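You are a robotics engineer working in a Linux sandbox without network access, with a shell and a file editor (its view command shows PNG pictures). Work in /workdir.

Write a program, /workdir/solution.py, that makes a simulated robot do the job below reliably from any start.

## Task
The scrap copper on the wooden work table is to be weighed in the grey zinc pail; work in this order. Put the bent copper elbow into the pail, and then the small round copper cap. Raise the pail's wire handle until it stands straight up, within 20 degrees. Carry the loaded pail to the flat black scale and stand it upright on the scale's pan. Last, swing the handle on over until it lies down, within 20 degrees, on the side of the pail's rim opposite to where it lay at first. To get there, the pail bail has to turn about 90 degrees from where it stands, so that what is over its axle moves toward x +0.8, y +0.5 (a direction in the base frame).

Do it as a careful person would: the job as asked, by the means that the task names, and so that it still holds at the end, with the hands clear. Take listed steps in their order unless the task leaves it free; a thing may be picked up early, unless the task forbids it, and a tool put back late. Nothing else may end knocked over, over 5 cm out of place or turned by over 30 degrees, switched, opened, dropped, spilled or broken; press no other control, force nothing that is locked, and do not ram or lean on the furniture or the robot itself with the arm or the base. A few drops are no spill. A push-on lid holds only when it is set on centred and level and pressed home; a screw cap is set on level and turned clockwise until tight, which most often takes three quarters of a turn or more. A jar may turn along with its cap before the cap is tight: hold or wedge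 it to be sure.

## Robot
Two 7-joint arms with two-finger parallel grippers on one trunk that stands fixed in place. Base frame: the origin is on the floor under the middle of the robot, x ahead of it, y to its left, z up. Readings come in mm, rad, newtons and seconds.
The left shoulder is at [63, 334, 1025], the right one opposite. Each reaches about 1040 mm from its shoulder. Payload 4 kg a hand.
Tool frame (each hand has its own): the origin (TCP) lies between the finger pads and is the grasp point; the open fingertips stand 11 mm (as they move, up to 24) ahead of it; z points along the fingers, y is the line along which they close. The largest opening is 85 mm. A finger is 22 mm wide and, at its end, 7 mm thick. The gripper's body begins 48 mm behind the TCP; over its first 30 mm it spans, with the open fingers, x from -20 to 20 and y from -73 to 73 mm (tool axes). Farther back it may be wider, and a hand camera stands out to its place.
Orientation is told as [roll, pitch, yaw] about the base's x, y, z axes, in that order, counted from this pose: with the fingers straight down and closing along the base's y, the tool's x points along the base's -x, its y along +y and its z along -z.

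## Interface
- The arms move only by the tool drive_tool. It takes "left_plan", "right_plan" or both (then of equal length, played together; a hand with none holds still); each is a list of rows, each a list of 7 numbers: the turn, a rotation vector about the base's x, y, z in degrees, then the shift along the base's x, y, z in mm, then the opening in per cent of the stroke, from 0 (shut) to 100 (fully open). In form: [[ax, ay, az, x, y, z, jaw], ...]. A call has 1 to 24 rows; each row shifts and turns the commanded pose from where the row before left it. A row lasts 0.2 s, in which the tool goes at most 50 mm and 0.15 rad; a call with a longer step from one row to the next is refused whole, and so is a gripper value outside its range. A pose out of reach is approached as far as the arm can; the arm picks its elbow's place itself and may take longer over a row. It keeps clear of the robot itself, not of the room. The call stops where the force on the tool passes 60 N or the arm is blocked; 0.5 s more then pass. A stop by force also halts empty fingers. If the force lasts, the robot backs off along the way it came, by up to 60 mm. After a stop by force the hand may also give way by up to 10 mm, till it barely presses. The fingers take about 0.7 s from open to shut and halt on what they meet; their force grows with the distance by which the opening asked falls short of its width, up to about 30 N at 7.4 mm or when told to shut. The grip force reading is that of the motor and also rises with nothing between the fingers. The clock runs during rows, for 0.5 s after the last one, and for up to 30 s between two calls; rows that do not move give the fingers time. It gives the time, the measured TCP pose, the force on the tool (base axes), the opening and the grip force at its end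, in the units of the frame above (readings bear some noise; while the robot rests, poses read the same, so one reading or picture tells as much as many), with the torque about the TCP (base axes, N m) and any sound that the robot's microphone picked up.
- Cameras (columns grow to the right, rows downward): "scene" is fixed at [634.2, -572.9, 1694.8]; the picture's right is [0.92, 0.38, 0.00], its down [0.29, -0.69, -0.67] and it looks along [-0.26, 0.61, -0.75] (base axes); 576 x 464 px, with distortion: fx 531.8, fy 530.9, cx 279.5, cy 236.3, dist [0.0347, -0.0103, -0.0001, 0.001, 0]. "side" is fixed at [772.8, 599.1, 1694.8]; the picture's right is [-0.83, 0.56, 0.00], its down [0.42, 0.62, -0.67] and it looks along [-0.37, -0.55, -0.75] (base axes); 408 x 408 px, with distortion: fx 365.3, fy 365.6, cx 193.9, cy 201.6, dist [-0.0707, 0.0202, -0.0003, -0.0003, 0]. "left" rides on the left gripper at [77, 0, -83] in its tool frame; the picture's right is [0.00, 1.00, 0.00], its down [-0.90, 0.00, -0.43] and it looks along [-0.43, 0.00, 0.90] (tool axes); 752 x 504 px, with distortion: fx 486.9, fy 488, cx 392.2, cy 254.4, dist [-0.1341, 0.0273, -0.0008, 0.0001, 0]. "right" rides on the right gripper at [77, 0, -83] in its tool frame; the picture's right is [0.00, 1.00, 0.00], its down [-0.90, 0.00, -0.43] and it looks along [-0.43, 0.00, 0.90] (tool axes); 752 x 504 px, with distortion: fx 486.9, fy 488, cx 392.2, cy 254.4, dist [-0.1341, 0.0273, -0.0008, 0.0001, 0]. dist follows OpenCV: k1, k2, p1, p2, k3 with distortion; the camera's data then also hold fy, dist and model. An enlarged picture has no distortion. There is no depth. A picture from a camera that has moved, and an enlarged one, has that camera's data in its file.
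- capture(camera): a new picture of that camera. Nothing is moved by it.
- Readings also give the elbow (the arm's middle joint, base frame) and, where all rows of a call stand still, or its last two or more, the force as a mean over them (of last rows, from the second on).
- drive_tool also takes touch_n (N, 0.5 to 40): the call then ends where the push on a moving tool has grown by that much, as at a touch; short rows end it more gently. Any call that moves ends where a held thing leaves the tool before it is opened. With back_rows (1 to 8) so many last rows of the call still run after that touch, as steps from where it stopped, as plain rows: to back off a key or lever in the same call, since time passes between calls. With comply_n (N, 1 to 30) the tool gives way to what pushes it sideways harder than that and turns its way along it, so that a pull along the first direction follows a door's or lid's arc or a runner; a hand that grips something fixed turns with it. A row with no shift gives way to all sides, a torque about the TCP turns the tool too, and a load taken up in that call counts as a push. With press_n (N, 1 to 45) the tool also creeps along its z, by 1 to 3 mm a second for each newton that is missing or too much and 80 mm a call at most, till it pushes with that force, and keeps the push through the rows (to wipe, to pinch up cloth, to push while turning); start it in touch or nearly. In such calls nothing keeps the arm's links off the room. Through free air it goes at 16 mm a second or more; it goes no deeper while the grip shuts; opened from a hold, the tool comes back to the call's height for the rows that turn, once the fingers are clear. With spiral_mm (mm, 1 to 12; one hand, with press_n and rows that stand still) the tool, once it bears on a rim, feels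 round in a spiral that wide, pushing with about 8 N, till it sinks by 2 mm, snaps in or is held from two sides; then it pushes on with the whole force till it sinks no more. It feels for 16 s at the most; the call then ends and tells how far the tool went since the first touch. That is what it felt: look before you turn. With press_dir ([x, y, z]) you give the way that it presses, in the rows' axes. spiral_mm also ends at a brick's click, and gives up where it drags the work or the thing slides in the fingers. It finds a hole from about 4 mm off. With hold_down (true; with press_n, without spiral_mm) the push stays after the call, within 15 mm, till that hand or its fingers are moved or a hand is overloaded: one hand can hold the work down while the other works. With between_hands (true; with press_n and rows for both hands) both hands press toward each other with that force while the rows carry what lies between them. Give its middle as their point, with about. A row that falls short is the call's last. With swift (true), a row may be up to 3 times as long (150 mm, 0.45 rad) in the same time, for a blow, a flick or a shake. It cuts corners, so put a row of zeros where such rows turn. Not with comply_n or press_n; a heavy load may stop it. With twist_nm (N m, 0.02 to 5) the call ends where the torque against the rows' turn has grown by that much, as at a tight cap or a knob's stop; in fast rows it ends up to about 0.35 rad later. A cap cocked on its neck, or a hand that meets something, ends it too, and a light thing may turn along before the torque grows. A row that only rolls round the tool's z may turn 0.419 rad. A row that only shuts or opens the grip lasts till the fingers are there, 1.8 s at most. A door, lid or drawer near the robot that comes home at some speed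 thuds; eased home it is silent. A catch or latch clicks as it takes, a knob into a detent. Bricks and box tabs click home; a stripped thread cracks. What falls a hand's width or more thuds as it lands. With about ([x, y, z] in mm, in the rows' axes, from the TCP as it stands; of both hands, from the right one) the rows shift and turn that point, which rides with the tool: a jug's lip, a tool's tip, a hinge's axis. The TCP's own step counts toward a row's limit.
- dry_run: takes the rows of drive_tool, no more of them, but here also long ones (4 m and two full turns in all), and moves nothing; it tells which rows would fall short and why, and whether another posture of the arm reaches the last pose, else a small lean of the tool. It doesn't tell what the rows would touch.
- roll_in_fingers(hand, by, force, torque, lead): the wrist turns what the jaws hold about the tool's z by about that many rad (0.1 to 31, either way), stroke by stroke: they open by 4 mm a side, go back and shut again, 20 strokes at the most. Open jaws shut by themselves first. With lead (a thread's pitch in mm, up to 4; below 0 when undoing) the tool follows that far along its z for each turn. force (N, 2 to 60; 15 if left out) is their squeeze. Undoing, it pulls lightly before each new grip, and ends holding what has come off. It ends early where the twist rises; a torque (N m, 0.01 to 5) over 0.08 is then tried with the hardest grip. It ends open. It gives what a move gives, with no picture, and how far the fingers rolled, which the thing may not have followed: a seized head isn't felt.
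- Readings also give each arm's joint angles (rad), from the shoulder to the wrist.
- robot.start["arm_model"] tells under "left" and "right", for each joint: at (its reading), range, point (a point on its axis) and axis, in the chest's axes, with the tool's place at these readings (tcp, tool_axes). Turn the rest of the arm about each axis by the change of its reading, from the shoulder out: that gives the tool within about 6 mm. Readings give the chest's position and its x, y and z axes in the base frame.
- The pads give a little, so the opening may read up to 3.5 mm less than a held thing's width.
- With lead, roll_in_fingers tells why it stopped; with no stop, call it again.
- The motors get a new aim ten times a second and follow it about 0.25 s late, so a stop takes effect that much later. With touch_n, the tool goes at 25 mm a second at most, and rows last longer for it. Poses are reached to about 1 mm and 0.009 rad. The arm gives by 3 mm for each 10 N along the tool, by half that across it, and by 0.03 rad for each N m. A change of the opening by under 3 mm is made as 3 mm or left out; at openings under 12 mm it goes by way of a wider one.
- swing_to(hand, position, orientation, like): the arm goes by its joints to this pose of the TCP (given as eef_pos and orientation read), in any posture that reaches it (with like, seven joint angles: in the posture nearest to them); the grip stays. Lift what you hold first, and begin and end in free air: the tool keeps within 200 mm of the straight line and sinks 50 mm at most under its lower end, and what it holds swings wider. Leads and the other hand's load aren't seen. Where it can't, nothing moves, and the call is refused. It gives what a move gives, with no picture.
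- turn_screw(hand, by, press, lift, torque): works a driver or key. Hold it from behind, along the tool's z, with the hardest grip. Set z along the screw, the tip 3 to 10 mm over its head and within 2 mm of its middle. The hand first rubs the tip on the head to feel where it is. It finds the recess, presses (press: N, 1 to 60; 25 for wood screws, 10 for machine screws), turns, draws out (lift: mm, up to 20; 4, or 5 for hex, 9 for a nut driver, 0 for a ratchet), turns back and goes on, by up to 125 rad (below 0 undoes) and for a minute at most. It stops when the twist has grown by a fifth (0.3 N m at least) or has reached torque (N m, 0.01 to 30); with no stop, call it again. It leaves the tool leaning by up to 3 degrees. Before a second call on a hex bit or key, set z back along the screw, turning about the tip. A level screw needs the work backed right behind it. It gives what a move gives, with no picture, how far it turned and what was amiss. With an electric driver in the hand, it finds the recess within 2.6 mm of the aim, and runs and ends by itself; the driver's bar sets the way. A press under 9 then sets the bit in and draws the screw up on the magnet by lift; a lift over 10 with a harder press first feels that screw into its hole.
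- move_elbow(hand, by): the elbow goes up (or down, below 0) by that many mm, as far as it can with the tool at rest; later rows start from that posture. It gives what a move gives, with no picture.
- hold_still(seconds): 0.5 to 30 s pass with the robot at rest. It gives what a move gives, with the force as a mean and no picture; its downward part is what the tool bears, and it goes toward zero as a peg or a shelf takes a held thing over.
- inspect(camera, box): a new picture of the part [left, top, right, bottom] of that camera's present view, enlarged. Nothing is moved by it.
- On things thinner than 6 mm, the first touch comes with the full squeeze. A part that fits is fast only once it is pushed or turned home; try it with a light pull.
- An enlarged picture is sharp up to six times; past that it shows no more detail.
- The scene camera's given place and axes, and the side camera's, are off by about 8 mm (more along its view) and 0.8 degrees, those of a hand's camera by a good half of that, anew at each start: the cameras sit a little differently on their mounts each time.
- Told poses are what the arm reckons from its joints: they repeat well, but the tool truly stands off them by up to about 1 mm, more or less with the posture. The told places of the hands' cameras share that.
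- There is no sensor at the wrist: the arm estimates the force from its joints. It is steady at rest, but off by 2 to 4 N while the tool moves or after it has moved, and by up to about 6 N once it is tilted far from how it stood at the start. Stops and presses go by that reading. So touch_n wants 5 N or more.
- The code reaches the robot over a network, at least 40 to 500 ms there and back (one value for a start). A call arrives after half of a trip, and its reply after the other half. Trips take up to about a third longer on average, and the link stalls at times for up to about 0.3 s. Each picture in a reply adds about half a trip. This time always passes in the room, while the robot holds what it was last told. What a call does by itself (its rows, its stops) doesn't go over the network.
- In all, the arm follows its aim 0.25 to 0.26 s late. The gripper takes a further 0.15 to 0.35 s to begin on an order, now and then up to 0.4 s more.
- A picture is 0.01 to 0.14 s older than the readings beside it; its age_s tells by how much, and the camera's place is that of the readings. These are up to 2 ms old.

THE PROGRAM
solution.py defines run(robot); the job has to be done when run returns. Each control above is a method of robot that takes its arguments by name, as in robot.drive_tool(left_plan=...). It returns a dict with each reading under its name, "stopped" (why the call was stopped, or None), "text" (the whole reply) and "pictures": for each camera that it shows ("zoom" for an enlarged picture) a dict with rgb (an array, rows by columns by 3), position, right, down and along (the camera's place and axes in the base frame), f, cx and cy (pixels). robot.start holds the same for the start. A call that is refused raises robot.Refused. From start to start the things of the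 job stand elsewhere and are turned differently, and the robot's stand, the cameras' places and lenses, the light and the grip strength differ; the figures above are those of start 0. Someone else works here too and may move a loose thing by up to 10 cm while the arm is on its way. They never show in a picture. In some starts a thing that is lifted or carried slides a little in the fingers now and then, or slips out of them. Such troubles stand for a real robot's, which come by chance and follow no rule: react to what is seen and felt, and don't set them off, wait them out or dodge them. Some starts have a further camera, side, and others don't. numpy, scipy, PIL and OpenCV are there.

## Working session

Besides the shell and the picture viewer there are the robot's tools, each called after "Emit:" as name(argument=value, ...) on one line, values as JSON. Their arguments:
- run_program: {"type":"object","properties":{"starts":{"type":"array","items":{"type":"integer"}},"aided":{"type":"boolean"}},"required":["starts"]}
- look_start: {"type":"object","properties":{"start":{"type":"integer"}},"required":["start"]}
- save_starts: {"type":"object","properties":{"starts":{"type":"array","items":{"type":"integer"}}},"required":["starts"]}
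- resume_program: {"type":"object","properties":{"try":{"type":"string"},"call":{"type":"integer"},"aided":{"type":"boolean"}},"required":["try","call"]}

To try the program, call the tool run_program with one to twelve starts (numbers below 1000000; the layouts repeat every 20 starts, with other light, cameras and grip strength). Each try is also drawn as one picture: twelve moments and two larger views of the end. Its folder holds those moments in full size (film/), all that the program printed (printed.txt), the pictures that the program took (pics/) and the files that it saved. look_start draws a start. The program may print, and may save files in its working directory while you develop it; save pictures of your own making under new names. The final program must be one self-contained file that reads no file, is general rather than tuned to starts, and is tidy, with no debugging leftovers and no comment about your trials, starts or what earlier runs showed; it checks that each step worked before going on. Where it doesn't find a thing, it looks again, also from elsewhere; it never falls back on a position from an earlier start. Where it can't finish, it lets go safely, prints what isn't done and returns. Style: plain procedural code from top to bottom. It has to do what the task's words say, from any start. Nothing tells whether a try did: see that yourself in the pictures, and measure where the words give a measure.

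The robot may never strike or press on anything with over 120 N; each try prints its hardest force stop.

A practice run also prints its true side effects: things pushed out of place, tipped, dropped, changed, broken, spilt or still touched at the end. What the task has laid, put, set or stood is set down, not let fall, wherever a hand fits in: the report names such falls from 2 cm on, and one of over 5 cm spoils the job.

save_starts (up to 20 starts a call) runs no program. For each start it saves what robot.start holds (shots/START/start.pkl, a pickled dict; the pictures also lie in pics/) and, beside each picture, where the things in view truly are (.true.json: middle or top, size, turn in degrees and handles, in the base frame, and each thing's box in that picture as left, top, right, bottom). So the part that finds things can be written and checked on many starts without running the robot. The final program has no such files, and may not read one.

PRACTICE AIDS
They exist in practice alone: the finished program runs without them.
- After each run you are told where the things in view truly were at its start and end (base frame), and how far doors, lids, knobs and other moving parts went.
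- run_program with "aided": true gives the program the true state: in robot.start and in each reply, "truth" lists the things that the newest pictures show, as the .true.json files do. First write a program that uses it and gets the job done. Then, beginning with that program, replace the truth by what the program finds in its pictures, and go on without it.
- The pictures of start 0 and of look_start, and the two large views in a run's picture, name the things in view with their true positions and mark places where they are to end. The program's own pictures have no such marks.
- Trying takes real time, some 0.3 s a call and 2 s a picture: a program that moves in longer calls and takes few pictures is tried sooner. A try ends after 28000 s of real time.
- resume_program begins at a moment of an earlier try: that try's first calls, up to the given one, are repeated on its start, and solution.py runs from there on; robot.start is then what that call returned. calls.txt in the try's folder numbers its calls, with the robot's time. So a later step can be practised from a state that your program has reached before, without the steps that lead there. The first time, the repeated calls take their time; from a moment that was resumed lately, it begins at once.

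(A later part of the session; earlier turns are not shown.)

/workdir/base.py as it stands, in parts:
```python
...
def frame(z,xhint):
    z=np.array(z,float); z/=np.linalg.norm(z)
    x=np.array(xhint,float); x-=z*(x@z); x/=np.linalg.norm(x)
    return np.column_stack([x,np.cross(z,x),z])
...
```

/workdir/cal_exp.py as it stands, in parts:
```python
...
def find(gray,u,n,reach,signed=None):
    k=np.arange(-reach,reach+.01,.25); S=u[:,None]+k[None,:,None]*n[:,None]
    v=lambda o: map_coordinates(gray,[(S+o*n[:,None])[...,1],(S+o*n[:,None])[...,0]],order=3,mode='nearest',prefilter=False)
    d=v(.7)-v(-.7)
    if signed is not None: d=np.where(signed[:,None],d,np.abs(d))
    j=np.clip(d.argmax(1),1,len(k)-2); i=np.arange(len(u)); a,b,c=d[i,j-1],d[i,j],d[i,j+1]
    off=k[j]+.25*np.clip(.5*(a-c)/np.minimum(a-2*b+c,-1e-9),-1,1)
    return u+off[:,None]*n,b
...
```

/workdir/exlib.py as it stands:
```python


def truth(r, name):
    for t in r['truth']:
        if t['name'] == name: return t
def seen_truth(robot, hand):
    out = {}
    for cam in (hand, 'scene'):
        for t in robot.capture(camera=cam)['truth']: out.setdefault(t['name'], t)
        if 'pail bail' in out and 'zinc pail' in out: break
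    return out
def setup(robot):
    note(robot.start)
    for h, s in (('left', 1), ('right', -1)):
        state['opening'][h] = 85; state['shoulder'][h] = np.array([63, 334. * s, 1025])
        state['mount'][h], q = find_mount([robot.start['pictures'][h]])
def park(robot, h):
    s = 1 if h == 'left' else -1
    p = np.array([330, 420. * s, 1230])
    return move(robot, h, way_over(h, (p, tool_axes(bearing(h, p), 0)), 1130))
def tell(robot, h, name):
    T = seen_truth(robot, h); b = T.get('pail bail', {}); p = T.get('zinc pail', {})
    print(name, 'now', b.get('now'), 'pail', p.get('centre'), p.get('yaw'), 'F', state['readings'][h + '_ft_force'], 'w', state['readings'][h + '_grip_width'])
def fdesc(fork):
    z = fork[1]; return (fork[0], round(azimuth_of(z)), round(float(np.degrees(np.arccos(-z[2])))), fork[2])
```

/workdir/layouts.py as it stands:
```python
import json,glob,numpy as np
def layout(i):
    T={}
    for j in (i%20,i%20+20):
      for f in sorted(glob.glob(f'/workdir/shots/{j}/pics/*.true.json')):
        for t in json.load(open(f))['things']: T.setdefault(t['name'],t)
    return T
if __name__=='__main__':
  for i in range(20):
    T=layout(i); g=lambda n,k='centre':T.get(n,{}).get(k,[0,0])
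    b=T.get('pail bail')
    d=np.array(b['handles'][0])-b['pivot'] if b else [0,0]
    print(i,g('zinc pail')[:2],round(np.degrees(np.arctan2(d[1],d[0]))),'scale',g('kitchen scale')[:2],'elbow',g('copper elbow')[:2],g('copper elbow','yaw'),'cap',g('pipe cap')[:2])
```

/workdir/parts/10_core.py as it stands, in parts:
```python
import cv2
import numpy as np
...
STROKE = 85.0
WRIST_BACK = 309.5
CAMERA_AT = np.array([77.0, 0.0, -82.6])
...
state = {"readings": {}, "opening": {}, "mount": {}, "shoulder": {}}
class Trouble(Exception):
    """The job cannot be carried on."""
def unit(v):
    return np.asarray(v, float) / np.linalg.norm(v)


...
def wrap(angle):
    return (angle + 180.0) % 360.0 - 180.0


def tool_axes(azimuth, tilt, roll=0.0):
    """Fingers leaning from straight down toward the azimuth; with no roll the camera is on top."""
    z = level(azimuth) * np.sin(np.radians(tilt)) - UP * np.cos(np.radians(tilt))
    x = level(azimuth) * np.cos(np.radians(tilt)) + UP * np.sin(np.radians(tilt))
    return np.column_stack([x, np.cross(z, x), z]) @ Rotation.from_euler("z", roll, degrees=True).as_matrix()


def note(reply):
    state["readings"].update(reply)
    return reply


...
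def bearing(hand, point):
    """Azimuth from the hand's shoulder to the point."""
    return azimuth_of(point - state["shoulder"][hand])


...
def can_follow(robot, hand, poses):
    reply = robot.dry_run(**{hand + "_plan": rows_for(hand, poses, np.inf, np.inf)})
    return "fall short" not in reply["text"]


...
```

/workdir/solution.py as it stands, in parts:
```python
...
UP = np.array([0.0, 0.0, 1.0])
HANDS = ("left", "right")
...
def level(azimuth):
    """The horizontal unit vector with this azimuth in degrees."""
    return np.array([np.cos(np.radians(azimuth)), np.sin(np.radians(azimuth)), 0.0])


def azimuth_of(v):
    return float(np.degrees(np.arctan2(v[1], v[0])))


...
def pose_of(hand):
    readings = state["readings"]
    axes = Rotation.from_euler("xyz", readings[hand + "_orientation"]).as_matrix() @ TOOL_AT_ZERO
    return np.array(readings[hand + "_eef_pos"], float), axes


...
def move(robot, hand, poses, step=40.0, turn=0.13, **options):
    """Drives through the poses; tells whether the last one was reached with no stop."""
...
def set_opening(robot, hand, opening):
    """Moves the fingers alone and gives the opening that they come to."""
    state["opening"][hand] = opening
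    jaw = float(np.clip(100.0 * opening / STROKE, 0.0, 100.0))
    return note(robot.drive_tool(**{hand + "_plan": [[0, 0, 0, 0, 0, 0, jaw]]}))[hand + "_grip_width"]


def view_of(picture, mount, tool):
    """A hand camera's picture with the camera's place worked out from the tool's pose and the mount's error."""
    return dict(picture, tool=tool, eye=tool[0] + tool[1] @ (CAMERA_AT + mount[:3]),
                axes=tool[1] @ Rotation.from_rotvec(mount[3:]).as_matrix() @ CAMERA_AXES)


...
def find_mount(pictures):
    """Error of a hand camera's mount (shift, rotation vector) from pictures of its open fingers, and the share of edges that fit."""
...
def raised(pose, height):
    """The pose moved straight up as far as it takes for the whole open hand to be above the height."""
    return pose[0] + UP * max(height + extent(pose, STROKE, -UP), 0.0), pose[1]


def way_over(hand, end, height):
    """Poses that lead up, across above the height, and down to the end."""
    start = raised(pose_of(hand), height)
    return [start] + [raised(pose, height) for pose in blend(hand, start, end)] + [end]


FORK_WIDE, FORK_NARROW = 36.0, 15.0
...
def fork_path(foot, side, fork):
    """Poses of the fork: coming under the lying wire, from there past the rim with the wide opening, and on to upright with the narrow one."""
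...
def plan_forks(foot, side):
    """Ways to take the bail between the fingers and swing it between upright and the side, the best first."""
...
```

View /workdir/runs/009_start3/film.png

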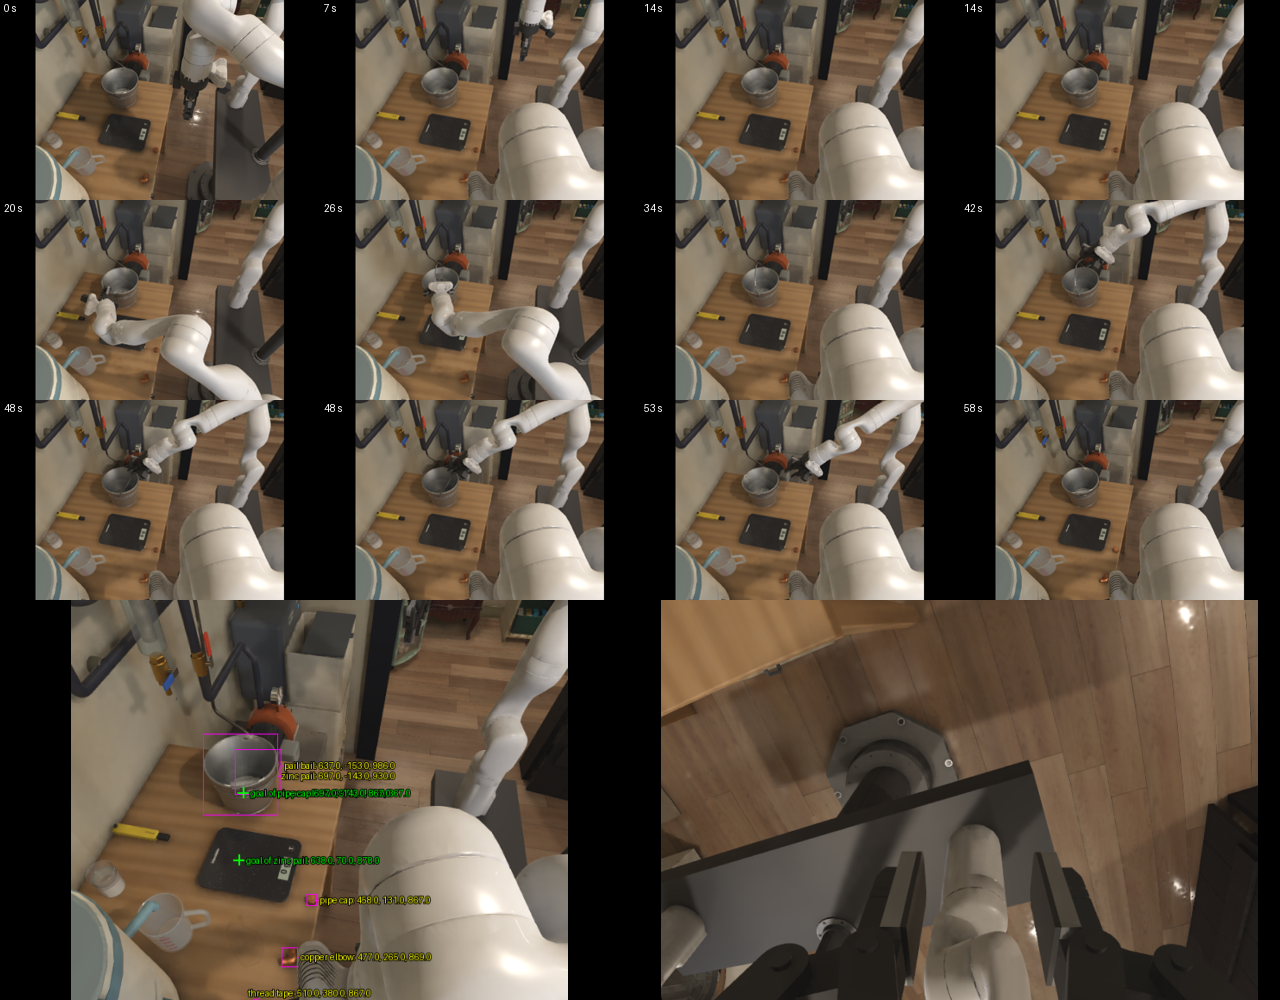

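```bash
cd /workdir && cat > ex7.py <<'EOF'
def run(robot):
    setup(robot)
    for h in HANDS: park(robot, h)
    b = truth(robot.start, 'pail bail'); foot = np.array(b['pivot']) - UP * 126
    side = azimuth_of(np.array(b['handles'][0]) - b['pivot'])
    cost, h, fork = plan_forks(foot, side)[0]
    print(round(side), h, fdesc(fork))
    set_opening(robot, h, FORK_WIDE)
    entry, low, high, angles = fork_path(foot, side, fork)
    move(robot, h, way_over(h, entry[0], 1020))
    for dr, dz in ((2,0),(4,0),(6,0),(8,0),(0,4),(0,-4),(-2,0),(-4,0),(-6,0)):
        f = foot + dr * level(side + fork[0]) + dz * UP
        entry, low, high, angles = fork_path(f, side, fork)
        move(robot, h, entry[:2]); move(robot, h, entry[2:] + low, step=10)
        T = seen_truth(robot, h); now = T['pail bail']['now']; d = np.array(T['pail bail']['pivot']) - UP * 126 - foot
        move(robot, h, low[::-1] + entry[::-1], step=12)
        T = seen_truth(robot, h); b = T['pail bail']; foot = np.array(b['pivot']) - UP * 126
        if b['now'] < 5: side = azimuth_of(np.array(b['handles'][0]) - b['pivot'])
        print(dr, dz, 'plan', round(angles[5]), 'got', now, 'moved', d[:2], 'after', b['now'])
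    move(robot, h, [raised(pose_of(h), 1130)])
EOF
cat parts/*.py exlib.py ex7.py > solution.py
```

```text
(no output)
```

Emit:
run_program(starts=[0,1,5], aided=true)

```text
start 0: the program ran to its end; ended at 94 s after 52 calls; force stops 0; side effects: none; picture: runs/010_start0/film.png
truly, at the start (base frame, mm): copper elbow middle [466.0, 270.0, 869.0], turned 144.0 degrees; zinc pail middle [579.0, -210.0, 930.0], turned 122.0 degrees; pipe cap middle [548.0, 402.0, 867.0], turned 22.0 degrees; pail bail middle [528.0, -243.0, 986.0], turned to -0.0 degrees (shut 0.0, open 180.0); kitchen scale pan top [638.0, 20.0, 878.0], turned -90.0 degrees; kitchen scale tare button middle [534.0, -35.0, 879.0], slid to -0.0 (shut 0.0, open 2.0); kitchen scale middle [620.0, 20.0, 869.0], turned -90.0 degrees; thread tape middle [510.0, 330.0, 867.0], turned 6.0 degrees
truly, at the end (base frame, mm): copper elbow middle [466.0, 270.0, 869.0], turned 144.0 degrees; zinc pail middle [587.0, -205.0, 930.0], turned 123.0 degrees; pipe cap middle [548.0, 402.0, 867.0], turned 22.0 degrees; pail bail middle [536.0, -238.0, 986.0], turned to -0.0 degrees (shut 0.0, open 180.0); kitchen scale pan top [638.0, 20.0, 878.0], turned -90.0 degrees; kitchen scale tare button middle [534.0, -35.0, 879.0], slid to -0.0 (shut 0.0, open 2.0); spin button middle [630.0, 380.0, 948.0], slid to -0.0 (shut 0.0, open 3.0); thread tape middle [510.0, 330.0, 867.0], turned 6.0 degrees
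truly, parts that move: pail bail turns from 0 (shut) to 180 (open) degrees: -0 at the start, -0 to 37.9 on the way, -0 at the end; kitchen scale tare button slides from 0 (shut) to 2 (open) mm: -0 at the start, -0 to -0 on the way, -0 at the end; spin button slides from 0 (shut) to 3 (open) mm: -0 at the start, -0 to -0 on the way, -0 at the end
-148 right (0.0, 45, 45, -1)
2 0 plan 36 got 35.5 moved [0. 0.] after -0.0
4 0 plan 36 got -0.0 moved [5. 3.] after -0.0
6 0 plan 36 got -0.0 moved [0. 0.] after -0.0
8 0 plan 36 got -0.0 moved [0. 0.] after -0.0
0 4 plan 36 got 37.8 moved [0. 0.] after -0.0
0 -4 plan 36 got 34.3 moved [0. 0.] after -0.0
-2 0 plan 36 got 37.1 moved [0. 0.] after -0.0
-4 0 plan 36 got 37.5 moved [0. 1.] after -0.0
-6 0 plan 36 got 37.8 moved [1. 1.] after -0.0

start 1: the program ran to its end; ended at 101 s after 52 calls; force stops 0; side effects: none; picture: runs/010_start1/film.png
truly, at the start (base frame, mm): copper elbow middle [551.0, 271.0, 869.0], turned -124.0 degrees; zinc pail middle [565.0, -264.0, 930.0], turned 13.0 degrees; pipe cap middle [564.0, 152.0, 867.0], turned -44.0 degrees; pail bail middle [551.0, -205.0, 986.0], turned to -0.0 degrees (shut 0.0, open 180.0); kitchen scale pan top [638.0, 20.0, 878.0], turned -90.0 degrees; kitchen scale tare button middle [534.0, -35.0, 879.0], slid to -0.0 (shut 0.0, open 2.0); kitchen scale middle [620.0, 20.0, 869.0], turned -90.0 degrees
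truly, at the end (base frame, mm): copper elbow middle [551.0, 271.0, 869.0], turned -124.0 degrees; zinc pail middle [567.0, -268.0, 930.0], turned 14.0 degrees; pipe cap middle [564.0, 152.0, 867.0], turned -44.0 degrees; pail bail middle [552.0, -209.0, 986.0], turned to -0.0 degrees (shut 0.0, open 180.0); kitchen scale pan top [638.0, 20.0, 878.0], turned -90.0 degrees; kitchen scale tare button middle [534.0, -35.0, 879.0], slid to -0.0 (shut 0.0, open 2.0); filter flush valve middle [826.0, -204.0, 1210.0], turned to 0.0 degrees (shut 0.0, open 90.0); kitchen scale middle [620.0, 20.0, 869.0], turned -90.0 degrees; spin button middle [630.0, 380.0, 948.0], slid to -0.0 (shut 0.0, open 3.0); thread tape middle [510.0, 330.0, 867.0], turned 6.0 degrees; main water valve middle [826.0, -400.0, 1160.0], turned to 90.0 degrees (shut 0.0, open 90.0)
truly, parts that move: pail bail turns from 0 (shut) to 180 (open) degrees: -0 at the start, -0 to 39.5 on the way, -0 at the end; kitchen scale tare button slides from 0 (shut) to 2 (open) mm: -0 at the start, -0 to -0 on the way, -0 at the end; spin button slides from 0 (shut) to 3 (open) mm: -0 at the start, -0 to -0 on the way, -0 at the end; filter flush valve turns from 0 (shut) to 90 (open) degrees: 0 at the start, 0 to 0 on the way, 0 at the end; main water valve turns from 0 (shut) to 90 (open) degrees: 90 at the start, 90 to 90 on the way, 90 at the end
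103 right (22.5, -45, 45, 1)
2 0 plan 38 got 36.2 moved [0. 0.] after -0.0
4 0 plan 38 got 34.9 moved [ 0. -1.] after -0.0
6 0 plan 38 got -0.0 moved [0. 0.] after -0.0
8 0 plan 38 got -0.0 moved [0. 0.] after -0.0
0 4 plan 38 got 38.6 moved [1. 0.] after -0.0
0 -4 plan 38 got 35.7 moved [0. 0.] after -0.0
-2 0 plan 38 got 38.9 moved [0. 0.] after -0.0
-4 0 plan 38 got 39.0 moved [ 0. -1.] after -0.0
-6 0 plan 38 got 39.5 moved [ 1. -1.] after -0.0

start 5: the program ran to its end; ended at 104 s after 52 calls; force stops 0; side effects: none; picture: runs/010_start5/film.png
truly, at the start (base frame, mm): copper elbow middle [473.0, -80.0, 869.0], turned -62.0 degrees; zinc pail middle [636.0, -243.0, 930.0], turned -95.0 degrees; pipe cap middle [566.0, 325.0, 867.0], turned -106.0 degrees; pail bail middle [697.0, -248.0, 986.0], turned to -0.0 degrees (shut 0.0, open 180.0); kitchen scale pan top [638.0, -30.0, 878.0], turned -90.0 degrees; kitchen scale tare button middle [534.0, -85.0, 879.0], slid to -0.0 (shut 0.0, open 2.0)
truly, at the end (base frame, mm): copper elbow middle [473.0, -80.0, 869.0], turned -62.0 degrees; zinc pail middle [623.0, -224.0, 930.0], turned -97.0 degrees; pipe cap middle [566.0, 325.0, 867.0], turned -106.0 degrees; pail bail middle [684.0, -231.0, 986.0], turned to -0.0 degrees (shut 0.0, open 180.0); kitchen scale pan top [638.0, -30.0, 878.0], turned -90.0 degrees; main water valve middle [826.0, -450.0, 1160.0], turned to 90.0 degrees (shut 0.0, open 90.0); filter flush valve middle [826.0, -254.0, 1210.0], turned to 0.0 degrees (shut 0.0, open 90.0); spin button middle [631.0, 330.0, 948.0], slid to -0.0 (shut 0.0, open 3.0); thread tape middle [510.0, 280.0, 867.0], turned 6.0 degrees; kitchen scale tare button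 middle [534.0, -85.0, 879.0], slid to -0.0 (shut 0.0, open 2.0)
truly, parts that move: pail bail turns from 0 (shut) to 180 (open) degrees: -0 at the start, -0 to 51.8 on the way, -0 at the end; kitchen scale tare button slides from 0 (shut) to 2 (open) mm: -0 at the start, -0 to -0 on the way, -0 at the end; spin button slides from 0 (shut) to 3 (open) mm: -0 at the start, -0 to -0 on the way, -0 at the end; spin dryer lid turns from 0 (shut) to 95 (open) degrees: -0 at the start, -0 to -0 on the way, -0 at the end; main water valve turns from 0 (shut) to 90 (open) degrees: 90 at the start, 90 to 90 on the way, 90 at the end; filter flush valve turns from 0 (shut) to 90 (open) degrees: 0 at the start, 0 to 0 on the way, 0 at the end; well pump gauge needle turns from 0 (shut) to 270 (open) degrees: 121.5 at the start, 121.5 to 121.5 on the way, 121.5 at the end; pump motor fan turns from 0 (shut) to 360 (open) degrees: 0 at the start, 0 to 0 on the way, 0 at the end
-5 right (-56.25, 60, 65, -1)
2 0 plan 50 got 46.3 moved [-2.  2.] after -0.0
4 0 plan 50 got 42.1 moved [-1.  2.] after -0.0
6 0 plan 50 got -0.0 moved [0. 0.] after -0.0
8 0 plan 50 got -0.0 moved [0. 0.] after -0.0
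0 4 plan 50 got 48.0 moved [-1.  2.] after -0.0
0 -4 plan 50 got 45.6 moved [-2.  3.] after -0.0
-2 0 plan 50 got 51.8 moved [0. 1.] after -0.0
-4 0 plan 50 got 51.0 moved [-3.  3.] after -0.0
-6 0 plan 50 got 50.1 moved [-3.  4.] after -0.0
```

```bash
cd /workdir
cat > parts/30_shapes.py <<'EOF'


PAIL_HEIGHT = 140.0
PAIL_RADII = (67.0, 88.0)
PAIL_FLOOR = 3.0
RIM_RADIUS, RIM_HEIGHT = 92.5, 138.0
AXLE_HEIGHT = 126.0
BAIL_RADIUS, WIRE_RADIUS = 97.0, 2.2
BAIL_CORNERS = np.arange(-90.0, 90.1, 22.5)
SCALE_HEIGHT = 18.0


def tip_ahead(opening):
    """How far the fingertips stand ahead of the TCP."""
    return 24.0 - 13.0 * (max(opening - 10.0, 0.0) / 75.0) ** 2


def hand_boxes(opening):
    """The hand as rounded boxes in the tool frame: lower corners, upper corners, rounding. The fingers come first."""
    half, tip, link = opening / 2, tip_ahead(opening), 61.0 + 0.15 * opening
    sides = [(11, half, half + 7, tip - 38, tip),
             (8, half + 7, half + 13, tip - 38, tip - 6),
             (15, half, half + 30, tip - 58, tip - 40),
             (15, half, (half + 30 + link) / 2, tip - 72, tip - 56),
             (15, 0, link, tip - 104, tip - 72)]
    boxes = [[-x, min(s * a, s * b), z0, x, max(s * a, s * b), z1, 0] for x, a, b, z0, z1 in sides for s in (-1, 1)]
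    boxes += [[-20, -40, -100, 20, 40, -48, 0], [-54, -17, -122, -30, 17, -84, 0],
              [64, -14, -110, 87, 14, -85, 0], [37, -14, -124, 97, 14, -100, 0], [37, -46, -165, 80, 46, -135, 0],
              [0, 0, -150, 0, 0, -122, 39], [0, 0, -330, 0, 0, -180, 48]]
    boxes = np.array(boxes, float)
    return boxes[:, :3], boxes[:, 3:6], boxes[:, 6]


def clearance(pose, opening, points, skip=0):
    """Least distance from the points to the hand, leaving out its first boxes."""
    low, high, rounding = (part[skip:] for part in hand_boxes(opening))
    local = ((points - pose[0]) @ pose[1])[:, None]
    beyond = np.maximum(low - local, local - high)
    return float(np.min(np.linalg.norm(np.maximum(beyond, 0), axis=2) + np.minimum(beyond.max(2), 0) - rounding, initial=100.0))


def extent(pose, opening, direction):
    """How far the hand reaches along a direction of the base frame."""
    low, high, rounding = hand_boxes(opening)
    local = direction @ pose[1]
    return float(pose[0] @ direction + np.max(np.maximum(low * local, high * local).sum(1) + rounding))


def strain(hand, pose):
    """How near a pose lies to the limits of the arm with its elbow up: 0 is easy, 1 is at a limit."""
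    upper, fore = 421.0, 314.0
    to_wrist = pose[0] - WRIST_BACK * pose[1][:, 2] - state["shoulder"][hand]
    distance = np.linalg.norm(to_wrist)
    line = to_wrist / distance
    lift = unit(UP - line * line[2])
    near = np.clip((upper ** 2 + distance ** 2 - fore ** 2) / (2 * distance), -upper, upper)
    forearm = unit(to_wrist - near * line - np.sqrt(upper ** 2 - near ** 2) * lift)
    bend = np.degrees(np.arccos(np.clip(forearm @ pose[1][:, 2], -1, 1)))
    return max(0.0, (distance - 620) / 105, (350 - distance) / 90, (bend - 85) / 27, (abs(roll_of(hand, pose)) - 100) / 55)


def ring(radius, height, count):
    angles = np.linspace(0, 2 * np.pi, count, endpoint=False)
    return np.stack([radius * np.cos(angles), radius * np.sin(angles), np.full(count, height)], 1)


def pail_at(foot, up, side, angle):
    """A pail: the middle of its bottom, its axes (x toward the side from which the bail's angle counts), and that angle."""
    x = unit(level(side) - up * (level(side) @ up))
    return {"foot": foot, "axes": np.column_stack([x, np.cross(up, x), up]), "side": side, "angle": angle}


def from_other_side(pail):
    return pail_at(pail["foot"], pail["axes"][:, 2], wrap(pail["side"] + 180.0), 180.0 - pail["angle"])


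def on_pail(pail, points):
    return pail["foot"] + points @ pail["axes"].T


def wall_radius(height):
    return np.interp(height, (0, PAIL_HEIGHT), PAIL_RADII)


def wall_points(pail, lowest=0.0):
    return on_pail(pail, np.vstack([ring(wall_radius(height), height, 60) for height in np.arange(PAIL_HEIGHT, lowest - 1, -14.0)]))


def wire_points(pail, angle, along):
    """Points and tangents of the bail, turned up by angle, at places along it (degrees from its middle)."""
    out = np.array([np.cos(np.radians(angle)), 0.0, np.sin(np.radians(angle))])

    def at(places):
        a, b = (np.interp(places, BAIL_CORNERS, f(np.radians(BAIL_CORNERS))) for f in (np.cos, np.sin))
        return on_pail(pail, UP * AXLE_HEIGHT + BAIL_RADIUS * (np.multiply.outer(a, out) + np.multiply.outer(b, [0, 1, 0])))

    tangents = at(along + 2.0) - at(along - 2.0)
    return at(along), tangents / np.linalg.norm(tangents, axis=-1, keepdims=True)
EOF
cat > parts/40_travel.py <<'EOF'


OVER_RIM, OVER_BAIL = 185.0, 265.0


def upright_frame(hand, place, z):
    """Tool axes with this z and no roll of the wrist: the camera lies on the outer side, in the plane of the arm."""
    x = unit(np.cross(z, level(bearing(hand, place - WRIST_BACK * z) + 90.0)))
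    return np.column_stack([x, np.cross(z, x), z])


def roll_of(hand, pose):
    return azimuth_of(pose[1][:, 0] @ upright_frame(hand, pose[0], pose[1][:, 2]))


def blend(hand, start, end):
    """Poses from one to the other along which the wrist rolls the way that stays inside its range."""
    rolls = roll_of(hand, start), roll_of(hand, end)
    count = int(abs(rolls[1] - rolls[0]) // 60) + 1
    poses = []
    for share in np.arange(1, count) / count:
        place = start[0] + share * (end[0] - start[0])
        z = unit(start[1][:, 2] + share * (end[1][:, 2] - start[1][:, 2]))
        spin = Rotation.from_euler("z", np.interp(share, (0, 1), rolls), degrees=True).as_matrix()
        poses.append((place, upright_frame(hand, place, z) @ spin))
    return poses + [end]


def shifted(pose, shift):
    return pose[0] + shift, pose[1]


def raised(pose, height):
    """The pose drawn up and somewhat back, as far as it takes for the whole hand to be that high over the table."""
    way = UP - pose[1][:, 2]
    return shifted(pose, way / way[2] * max(state["table"] + height + extent(pose, STROKE, -UP), 0.0))


def way_over(hand, end, height=OVER_BAIL):
    """Poses that lead up, across at that height over the table or above it, and down to the end."""
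    start = raised(pose_of(hand), height)
    return [start] + [raised(pose, height) for pose in blend(hand, start, raised(end, height))] + [end]


def other(hand):
    return HANDS[1 - HANDS.index(hand)]


def rest_pose(hand):
    """Out of the other arm's way, with the camera on the hand's half of the table."""
    outward = np.sign(state["shoulder"][hand][1])
    return state["shoulder"][hand] + [335.0, 65.0 * outward, 265.0], tool_axes(-20.0 * outward, 50.0)


def rest(robot, hand):
    if np.linalg.norm(pose_of(hand)[0] - rest_pose(hand)[0]) > 10.0:
        move(robot, hand, way_over(hand, rest_pose(hand)))


def go(robot, hand, end, height=OVER_BAIL):
    """Takes the hand to a pose, once the other one is out of the way; tells whether it got there."""
    rest(robot, other(hand))
    return move(robot, hand, way_over(hand, end, height))


def watch(robot, target, height, back, aside=0.0):
    """A view of the target by the nearer hand, with the camera above it, toward the shoulder and to the side by so much."""
    hand = min(HANDS, key=lambda hand: np.linalg.norm(target - state["shoulder"][hand]) + 60.0 * (hand == "left"))
    toward = bearing(hand, target)
    eye = target + UP * height - level(toward) * back + level(toward + 90.0) * aside
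    axes = upright_frame(hand, eye, unit(target - eye)) @ Rotation.from_euler("y", 18.0, degrees=True).as_matrix()
    state["opening"][hand] = STROKE
    go(robot, hand, (eye - axes @ CAMERA_AT, axes))
    return look(robot, hand)
EOF
cat > parts/55_search.py <<'EOF'


def search(robot, find, name, near=None):
    """Looks from more and more places, first round the spot where the thing should be, till find sees it in a view."""
    if near is not None:
        found = find(watch(robot, near, 420.0, 90.0))
        if found:
            return found
    for hand in HANDS:
        rest(robot, hand)
    for hand in HANDS:
        found = find(look(robot, hand))
        if found:
            return found
    for back, aside in ((90.0, 0.0), (160.0, -120.0)):
        for x, y in ((560, 380), (580, 150), (600, -60), (620, -260), (740, -140), (740, 80)):
            found = find(watch(robot, np.array([x, y, state["table"]]), 440.0, back + max(x - 620.0, 0.0), aside))
            if found:
                return found
    raise Trouble(f"the {name} was not found")


def study_pail(robot):
    """Finds the pail and its bail anew from two sides, and gives the views."""
    pail = state.get("pail") or search(robot, lambda view: find_pail([view]), "pail")
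    for attempt in range(5):
        rim = on_pail(pail, UP * RIM_HEIGHT)
        views = [watch(robot, rim, 290.0 + 10.0 * attempt, 40.0, aside) for aside in (90.0 + 8.0 * attempt, -90.0 - 8.0 * attempt)]
        pail = find_pail(views)
        if pail is None:
            pail = search(robot, lambda view: find_pail([view]), "pail", rim - UP * RIM_HEIGHT)
        elif np.linalg.norm(on_pail(pail, UP * RIM_HEIGHT) - rim) < 45.0:
            with_bail = find_bail(views, pail)
            if with_bail:
                turned = "pail" in state and abs(wrap(with_bail["side"] - state["pail"]["side"])) > 90.0
                state["pail"] = from_other_side(with_bail) if turned else with_bail
                return views
    raise Trouble("the pail and its handle could not be made out")


def pail_shift(robot, hand):
    """How far the pail stands from where it was seen last, by the hand's camera as it is; None if it does not show."""
    seen = find_pail([look(robot, hand)], state["pail"])
    return None if seen is None else seen["foot"] - state["pail"]["foot"]
EOF
cat > parts/60_bail.py <<'EOF'


FORK_WIDE, FORK_NARROW, FORK_BITE = 36.0, 15.0, 9.0


def fork_pose(pail, angle, fork, opening, bite, below=0.0):
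    """The pose in which the lower pad bears the wire, with its tip reaching past it by bite.

    Also tells how squarely the pad bears, and the way across the wire into the bail.
    """
    along, z, flip = fork
    point, tangent = wire_points(pail, angle, along)
    rising = pail["axes"] @ [-np.sin(np.radians(angle)), 0.0, np.cos(np.radians(angle))]
    normal = unit(np.cross(z, tangent))
    normal *= np.copysign(1.0, normal @ rising)
    deeper = unit(z - tangent * (z @ tangent))
    x = np.cross(flip * normal, z)
    corner = 11.0 * np.clip(x @ deeper / 0.3, -1, 1) * x
    tip = point - (WIRE_RADIUS + below) * normal + (bite - 11.0 * abs(x @ deeper) + corner @ deeper) * deeper - corner
    place = tip + opening / 2 * normal - tip_ahead(opening) * z
    return (place, np.column_stack([x, flip * normal, z])), float(normal @ rising), deeper


def fork_path(pail, fork):
    """The fork's poses: coming under the lying wire, past the rim with the wide opening, to upright with the narrow one.

    Also gives the bail's angles in the last two stretches.
    """
    under, _, deeper = fork_pose(pail, 0.0, fork, FORK_WIDE, FORK_BITE, below=7.0)
    past_rim = np.degrees(np.arcsin(27.0 / (BAIL_RADIUS * np.cos(np.radians(fork[0])))))
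    handover = past_rim + 20.0
    angles = np.r_[np.linspace(0, past_rim, 4), past_rim + 10.0, handover, np.linspace(handover + 10.0, 90.0, 5)]
    entry = [shifted(under, -24.0 * deeper - 60.0 * fork[1]), shifted(under, -24.0 * deeper), under]
    low = [fork_pose(pail, angle, fork, FORK_WIDE, np.interp(angle, (past_rim, handover), (FORK_BITE, 15.0)))[0]
           for angle in angles[:6]]
    high = [fork_pose(pail, angle, fork, FORK_NARROW, 16.0)[0] for angle in angles[6:]]
    return entry, low, high, angles


def astride(pail, angle, fork):
    """Poses before and at the standing wire, which comes midway between the wide fingers."""
    pose = fork_pose(pail, angle, fork, FORK_WIDE, 14.0, below=FORK_WIDE / 2 - WIRE_RADIUS)[0]
    return [shifted(pose, -55.0 * fork[1]), pose]


def plan_forks(pail):
    """Ways to take the bail between the fingers and swing it between lying at the pail's side and upright, the best first.

    A fork is the place along the wire, the direction of the fingers, and which of them is the lower one.
    """
    wall, plans = wall_points(pail, 84.0), []
    for along, azimuth, tilt, flip in product((0.0, -22.5, 22.5, -45.0, 45.0, -56.25, 56.25), range(-60, 76, 15), (35, 45, 55, 65), (-1, 1)):
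        fork = (along, tool_axes(azimuth, tilt)[:, 2], flip)
        skew = abs(wrap(azimuth - (pail["side"] + along + 180.0)))
        squareness = min(fork_pose(pail, angle, fork, FORK_WIDE, FORK_BITE)[1] for angle in (0.0, 90.0)) if skew < 65 else 0.0
        if squareness < 0.5:
            continue
        entry, low, high, angles = fork_path(pail, fork)
        stages = [(pose, FORK_WIDE, 0.0) for pose in entry]
        stages += zip(low + high, [FORK_WIDE] * len(low) + [FORK_NARROW] * len(high), angles)
        strains = {hand: max(strain(hand, pose) for pose, _, _ in stages[1::2]) for hand in HANDS}
        if min(strains.values()) > 1:
            continue
        room = min(min(clearance(pose, opening, wall, skip=2),
                       clearance(pose, opening, wire_points(pail, angle, np.arange(-88.0, 89, 4))[0], skip=4))
                   for pose, opening, angle in stages[2::2] + stages[-1:])
        ahead = max(extent(pose, opening, level(0)) for pose, opening, _ in stages) - pail["foot"][0]
        lowest = -max(extent(pose, opening, -UP) for pose, opening, _ in stages) - pail["foot"][2]
        if room < 1 or ahead > 110 or lowest < 60:
            continue
        cost = ((along / 56) ** 2 + (skew / 60) ** 2 + 4 * max(0.7 - squareness, 0) + max(6 - room, 0) / 8
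                + max(ahead - 60, 0) / 80 + (azimuth / 90) ** 2)
        plans += [(cost + strains[hand] + 0.3 * (hand == "left"), hand, fork) for hand in HANDS if strains[hand] <= 1]
    return [plan[1:] for plan in sorted(plans, key=lambda plan: plan[0])]


def swing_bail(robot, pail, upward, skip):
    """Raises the bail that lies at the pail's side, or lays the standing one down there; skip passes over the best ways."""
    plans = plan_forks(pail)
    for hand, fork in (plans[skip:] + plans[:skip])[:12]:
        entry, low, high, _ = fork_path(pail, fork)
        top = astride(pail, 90.0 if upward else pail["angle"], fork)
        path = (entry + low[1::2] + high[::2] + top[:1])[::1 if upward else -1]
        rest(robot, other(hand))
        if can_follow(robot, hand, way_over(hand, path[0]) + path[1:]):
            break
    else:
        raise Trouble("the pail's handle is out of reach")
    state["opening"][hand] = FORK_WIDE
    if not go(robot, hand, path[0]):
        return
    shift = pail_shift(robot, hand)
    if shift is None or np.linalg.norm(shift) > 8.0:
        return
    entry, low, high, top = ([shifted(pose, shift) for pose in poses] for poses in (entry, low, high, top))
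    if upward:
        stretches = [(FORK_WIDE, entry + low), (FORK_NARROW, high)]
    else:
        stretches = [(FORK_WIDE, top), (FORK_NARROW, high[::-1]), (FORK_WIDE, low[::-1] + entry[:0:-1])]
    for opening, poses in stretches:
        if opening != state["opening"][hand]:
            set_opening(robot, hand, opening)
        if not move(robot, hand, poses, step=9.0):
            break
    set_opening(robot, hand, FORK_WIDE)
    move(robot, hand, [shifted(pose_of(hand), -55.0 * fork[1])], step=15.0)
EOF
cat > parts/70_copper.py <<'EOF'


HOVER = 85.0


def support_at(point):
    """Height of what a small thing lies on there: the scale or the table."""
    local = (point - state["scale"]["pan"]) @ state["scale"]["axes"]
    on_scale = SCALE_BODY[0] < local[0] < SCALE_BODY[1] and abs(local[1]) < SCALE_BODY[2]
    return state["table"] + SCALE_HEIGHT * on_scale


def plan_grasp(hand, piece):
    """The best pose for taking a piece across one of its sides, the opening to come with, and the piece's width; or None."""
    wall, best = wall_points(state["pail"]), (np.inf, None)
    for (closing, width), tilt in product(piece["widths"], (15, 25, 35, 45)):
        for azimuth in (closing - 90.0, closing + 90.0):
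            axes = tool_axes(azimuth, tilt)
            lowest = piece["foot"] + UP * 2.5 + level(azimuth) * (1.0 - 0.2 * (35 - tilt))
            pose = (lowest + 11.0 * axes[:, 0] - tip_ahead(width) * axes[:, 2], axes)
            effort = max(strain(hand, pose), strain(hand, shifted(pose, UP * HOVER)))
            if effort > 1 or abs(wrap(azimuth)) > 100 or clearance(pose, width + 16.0, wall) < 6.0:
                continue
            ahead = extent(pose, width + 16.0, level(0)) - piece["foot"][0]
            for play in (16.0, 9.0):
                room = clearance(pose, width + play, piece["neighbours"])
                cost = (effort + max(8.0 - room, 0.0) / 2 + max(ahead - 30.0, 0.0) / 25 + 0.5 * (play < 10)
                        + (wrap(azimuth - bearing(hand, pose[0])) / 90) ** 2 + abs(tilt - 28) / 100)
                if cost < best[0]:
                    best = (cost, (pose, width + play, width))
    return best[1]


def holding(hand):
    return state["readings"][hand + "_grip_width"] > 9.0


def pick_up(robot, name, piece):
    """Comes over the piece, looks again till it lies as expected, and takes it. Gives the hand that has it, or None."""
    for _ in range(4):
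        hand = next((hand for hand in HANDS[::-1] if plan_grasp(hand, piece)), None)
        if hand is None:
            raise Trouble(f"the {name} is out of reach")
        hover = shifted(plan_grasp(hand, piece)[0], UP * HOVER)
        state["opening"][hand] = STROKE
        near = np.linalg.norm(pose_of(hand)[0] - hover[0]) < 40.0
        if not (move(robot, hand, [hover]) if near else go(robot, hand, hover, OVER_RIM)):
            return None
        before, piece = piece, find_copper(look(robot, hand), name)
        if piece is None:
            return None
        plan = plan_grasp(hand, piece)
        if plan and np.linalg.norm(piece["foot"] - before["foot"]) < 12.0:
            break
    else:
        return None
    pose, state["opening"][hand], width = plan
    if move(robot, hand, [shifted(pose, UP * HOVER), shifted(pose, UP * 30.0)], step=20.0) and move(robot, hand, [pose], step=5.0, touch_n=10.0):
        if abs(set_opening(robot, hand, 0.0) - width) < 7.0:
            return hand
        set_opening(robot, hand, plan[1])
    move(robot, hand, [shifted(pose_of(hand), UP * HOVER)], step=20.0)
    return None


def set_down(robot, hand, pose):
    """Lowers the held piece straight down to the pose, lets go and draws up again; tells whether it was held till then."""
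    above = pose_of(hand)
    if move(robot, hand, [shifted(pose, UP * 20.0)], step=15.0):
        move(robot, hand, [pose], step=4.0, touch_n=7.0)
    held = holding(hand)
    if held:
        set_opening(robot, hand, state["readings"][hand + "_grip_width"] + 11.0)
    move(robot, hand, [above], step=20.0)
    return held


def pass_on(robot, piece):
    """The left hand lays the piece on a free spot of the table that the right one reaches, and gives that spot."""
    pose, view = pose_of("left"), look(robot, "right")
    return None


def plan_release(grip, avoid):
    """The pose of the right hand that has the held piece on the pail's floor, with most room to the wall and to avoid."""
    pail, best = state["pail"], (-np.inf, None)
    wall, opening = wall_points(pail), state["readings"]["right_grip_width"] + 11.0
    toward = bearing("right", pail["foot"])
    for turn, tilt in product(range(-60, 61, 20), (5, 10, 15, 20, 25)):
        axes = tool_axes(toward + turn, tilt)
        body = grip @ axes.T
        height = PAIL_FLOOR + 2.0 + max(extent((np.zeros(3), axes), opening, -UP), -body[:, 2].min())
        for out in 2.6 * tilt - 31.0 + np.arange(-8.0, 8.1, 4.0):
            pose = (pail["foot"] + UP * height + level(toward + turn) * out, axes)
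            middle = pose[0] + body.mean(0)
            inside = PAIL_RADII[0] - 2.0 - np.linalg.norm((pose[0] + body - pail["foot"])[:, :2], axis=1).max()
            apart = min([np.linalg.norm((middle - spot)[:2]) - 30.0 for spot in avoid], default=100.0)
            around = np.vstack([wall] + [spot + ring(22.0, 15.0, 12) for spot in avoid])
            wish = 0.1 * min(np.linalg.norm((middle - pail["foot"])[:2]), 35.0) + 0.03 * turn * (not avoid)
            merit = min(clearance(pose, opening, around), inside, apart, 10.0) + wish - 3.0 * strain("right", pose)
            if merit > best[0] and strain("right", shifted(pose, UP * 170.0)) < 1:
                best = (merit, (pose, middle))
    if best[1] is None:
        raise Trouble("the pail is out of reach")
    return best[1]


def bring_to_pail(robot, piece, avoid):
    """Carries the piece in the right hand to the pail and sets it on the floor; gives its place in the pail, or None."""
    place, axes = pose_of("right")
    outline = np.vstack([piece["outline"], piece["outline"] + UP * 17.0])
    grip = (outline - place) @ axes
    if not move(robot, "right", [raised(pose_of("right"), 40.0)], step=12.0):
        return None
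    for _ in range(4):
        pose, middle = plan_release(grip, [state["pail"]["foot"] + spot for spot in avoid])
        above = shifted(pose, UP * (OVER_RIM + 15.0))
        if not move(robot, "right", way_over("right", above, OVER_RIM), step=25.0) or not holding("right"):
            return None
        shift = pail_shift(robot, "right")
        if shift is None:
            rim = find_pail([look(robot, "left")])
            if rim is None:
                return None
            shift = rim["foot"] - state["pail"]["foot"]
        spot = middle - state["pail"]["foot"]
        state["pail"] = dict(state["pail"], foot=state["pail"]["foot"] + shift)
        if np.linalg.norm(shift) < 15.0:
            move(robot, "right", [shifted(above, shift)])
            return spot * [1, 1, 0] if set_down(robot, "right", shifted(pose, shift)) else None
    return None


def put_in_pail(robot, name, avoid):
    near = None
    for _ in range(6):
        piece = search(robot, lambda view: find_copper(view, name), name, near)
        near = piece["foot"]
        hand = pick_up(robot, name, piece)
        if hand == "right":
            spot = bring_to_pail(robot, state["piece"], avoid)
            if spot is not None:
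                return spot
    raise Trouble(f"the {name} could not be put into the pail")
EOF
sed -i 's/^    pose, state\["opening"\]\[hand\], width = plan$/    state["piece"] = piece\n&/' parts/70_copper.py
cat > parts/80_carry.py <<'EOF'


CARRY_OPENING, CARRY_LIFT = 40.0, 22.0


def plan_carries(pail, pan):
    """Poses for gripping the middle of the standing bail with which the hand also gets to the pan, the best first."""
    top, tangent = wire_points(pail, pail["angle"], 0.0)
    wire, plans = wire_points(pail, pail["angle"], np.arange(-88.0, 89, 4))[0], []
    for azimuth, tilt, flip in product(range(-75, 91, 15), range(5, 56, 10), (-1, 1)):
        z = tool_axes(azimuth, tilt)[:, 2]
        y = flip * unit(np.cross(z, tangent))
        pose = (top - 2.0 * z, np.column_stack([np.cross(y, z), y, z]))
        if clearance(pose, CARRY_OPENING, wire) < 5.0 or clearance(pose, 4.0, wire, skip=6) < 5.0:
            continue
        ends = [shifted(pose, UP * 45.0), shifted(pose, pan - pail["foot"] + UP * CARRY_LIFT)]
        ahead = extent(pose, CARRY_OPENING, level(0)) - pail["foot"][0]
        for hand in HANDS:
            effort = max(strain(hand, end) for end in ends)
            if effort <= 1:
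                plans.append((effort + 2.0 * abs(y[2]) + max(ahead - 50.0, 0.0) / 60 + 0.3 * (hand == "left") + abs(tilt - 25) / 100, hand, pose))
    return [plan[1:] for plan in sorted(plans, key=lambda plan: plan[0])]


def carry_pail(robot):
    """Takes the pail by its standing bail and stands it on the pan. It lets go and returns early where a step goes amiss."""
    pail, pan = state["pail"], state["scale"]["pan"]
    for hand, grip in plan_carries(pail, pan)[:12]:
        before = shifted(grip, -60.0 * grip[1][:, 2])
        rest(robot, other(hand))
        if can_follow(robot, hand, way_over(hand, before) + [grip, shifted(grip, UP * 45.0), shifted(grip, pan - pail["foot"] + UP * CARRY_LIFT)]):
            break
    else:
        raise Trouble("the pail cannot be carried to the scale")
    state["opening"][hand] = CARRY_OPENING
    if not go(robot, hand, before):
        return
    shift = pail_shift(robot, hand)
    if shift is None or np.linalg.norm(shift) > 8.0:
        return
    grip, foot = shifted(grip, shift), pail["foot"] + shift
    if move(robot, hand, [grip], step=12.0) and 0.5 < set_opening(robot, hand, 0.0) < 9.0:
        lifted = shifted(grip, UP * (pan[2] + CARRY_LIFT - foot[2]))
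        move(robot, hand, [lifted], step=6.0)
        look(robot, hand)
        move(robot, hand, [shifted(grip, pan - foot + UP * CARRY_LIFT)], step=12.0)
        look(robot, hand); look(robot, other(hand))
        move(robot, hand, [shifted(grip, pan - foot - UP)], step=4.0, touch_n=10.0)
        state["pail"] = dict(pail, foot=pan)
    set_opening(robot, hand, CARRY_OPENING)
    move(robot, hand, [shifted(pose_of(hand), -60.0 * grip[1][:, 2])], step=15.0)
EOF
cat > parts/90_run.py <<'EOF'


def prepare(robot):
    note(robot.start)
    state["table"] = TABLE_GUESS
    chest, axes = np.array(robot.start["chest position"]), np.array(robot.start["chest axes"])
    for hand in HANDS:
        state["opening"][hand] = STROKE
        state["shoulder"][hand] = chest + np.array([63.0, 334.0 if hand == "left" else -334.0, 0.0]) @ axes
        state["mount"][hand] = find_mount([robot.start["pictures"][hand]])[0]


def run(robot):
    prepare(robot)
    study_pail(robot)
    state["scale"] = search(robot, find_scale, "scale")
    spots = []
    for name in ("elbow", "cap"):
        spots.append(put_in_pail(robot, name, spots))
    study_pail(robot)
    swing_bail(robot, state["pail"], True, 0)
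    study_pail(robot)
    carry_pail(robot)
    study_pail(robot)
    swing_bail(robot, from_other_side(state["pail"]), False, 0)
    study_pail(robot)
    for hand in HANDS:
        rest(robot, hand)
EOF
sed -i 's/^import cv2$/from itertools import product\n\nimport cv2/' parts/10_core.py
cat > ex8.py <<'EOF'

# ---- truth-based stand-ins, with logging
import pickle, inspect as _inspect
TABLE_GUESS = 860.0
SCALE_BODY = (-128.0, 92.0, 85.0)
LOG = []; KNOWN = {}
def look(robot, hand):
    r = robot.capture(camera=hand); picture = r["pictures"][hand]
    v = dict(view_of(picture, state["mount"][hand], pose_of(hand)), opening=state["readings"][hand + "_grip_width"])
    v['T'] = {t['name']: t for t in r['truth']}; KNOWN.update(v['T']); v['K'] = dict(KNOWN); v['hand'] = hand
    v['where'] = '/'.join(f.function for f in _inspect.stack()[1:5] if f.function not in ('run', '_run', 'run0', '<module>'))
    v['F'] = state['readings'][hand + '_ft_force']
    LOG.append(v); return v
def find_pail(views, near=None):
    if 'zinc pail' not in views[-1]['T']: return None
    b = KNOWN['pail bail']; ax = np.array(b['axis']); side = azimuth_of(np.cross(ax, UP)); 
    piv = np.array(b['pivot']); c = np.array(KNOWN['zinc pail']['centre'])
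    d = np.array(b['handles'][0]) - piv
    if 'sign' not in KNOWN: KNOWN['sign'] = 0 if d @ level(side) > 0 else 180
    return pail_at(c - UP * 70, UP, wrap(side + KNOWN['sign']), b['now'])
def find_bail(views, pail): return pail
def find_scale(view):
    if 'kitchen scale pan' not in view['T']: return None
    return dict(pan=np.array(view['T']['kitchen scale pan']['top']), axes=np.eye(3))
def find_copper(view, name):
    n = {'elbow': 'copper elbow', 'cap': 'pipe cap'}[name]
    if n not in view['T']: return None
    t = view['T'][n]; foot = np.array([*t['centre'][:2], 860.])
    w = t['size'][0]
    widths = [(t['yaw'] + a, w) for a in ((0, 90) if name == 'elbow' else range(0, 180, 15))]
    nb = [np.array([*KNOWN[m]['centre'][:2], 860.]) + ring(KNOWN[m]['size'][0] / 2, 14, 16) for m in ('copper elbow', 'pipe cap', 'thread tape') if m != n and m in KNOWN]
    return dict(foot=foot, widths=widths, outline=foot + ring(w * 0.6, 0, 12), neighbours=np.vstack(nb))
run0 = run
def run(robot):
    KNOWN.update({t['name']: t for t in robot.start['truth']})
    try: run0(robot)
    finally: pickle.dump(LOG, open('log.pkl', 'wb'))
    print(len(LOG), 'views')
_move = move
def move(robot, hand, poses, **k):
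    ok = _move(robot, hand, poses, **k)
    if not ok: print('move failed in', _inspect.stack()[1].function, hand, np.round(pose_of(hand)[0]), np.round(poses[-1][0]), state['readings']['stopped'], state['readings']['time'])
    return ok
EOF
cat parts/*.py ex8.py > solution.py; python -c "import ast;ast.parse(open('/workdir/solution.py').read())"; python - <<'EOF'
import pickle
s=pickle.load(open('/workdir/shots/0/start.pkl','rb'))
print([k for k in s]); print(s['arm_model']['left'])
EOF
```

```text
['stopped', 'text', 'time', 'left_eef_pos', 'left_orientation', 'left_ft_force', 'left_ft_torque', 'left_grip_width', 'left_grip_force', 'left_joint angles', 'left_elbow', 'right_eef_pos', 'right_orientation', 'right_ft_force', 'right_ft_torque', 'right_grip_width', 'right_grip_force', 'right_joint angles', 'right_elbow', 'chest position', 'chest axes', 'pictures', 'arm_model']
{'at': [0.58119, 0.17157, -0.08273, 1.19223, 0.01501, 1.77797, 2.48308], 'range': [[-3.05433, 3.05433], [-2.19911, 2.19911], [-3.05433, 3.05433], [0.03491, 2.53073], [-3.05433, 3.05433], [-2.04204, 2.04204], [-3.05433, 3.05433]], 'point': [[60.0, 330.0, -128.4], [63.0, 334.5, 0.0], [96.5, 320.1, 207.3], [122.6, 295.4, 414.7], [279.8, 165.3, 457.7], [361.6, 101.6, 479.5], [361.6, 101.5, 312.1]], 'axis': [[0.0, 0.0, -1.0], [0.5491, 0.8358, 0.0], [0.1427, -0.0937, 0.9853], [0.6153, 0.7882, -0.0141], [0.7732, -0.5998, 0.206], [0.6129, 0.7902, 0.0007], [0.0006, 0.0003, -1.0]], 'slides': [False, False, False, False, False, False, False], 'tcp': [361.7, 101.6, 170.0], 'tool_axes': [[-1.0, 0.0012, -0.0006], [0.0012, 1.0, 0.0003], [0.0006, 0.0003, -1.0]]}
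```

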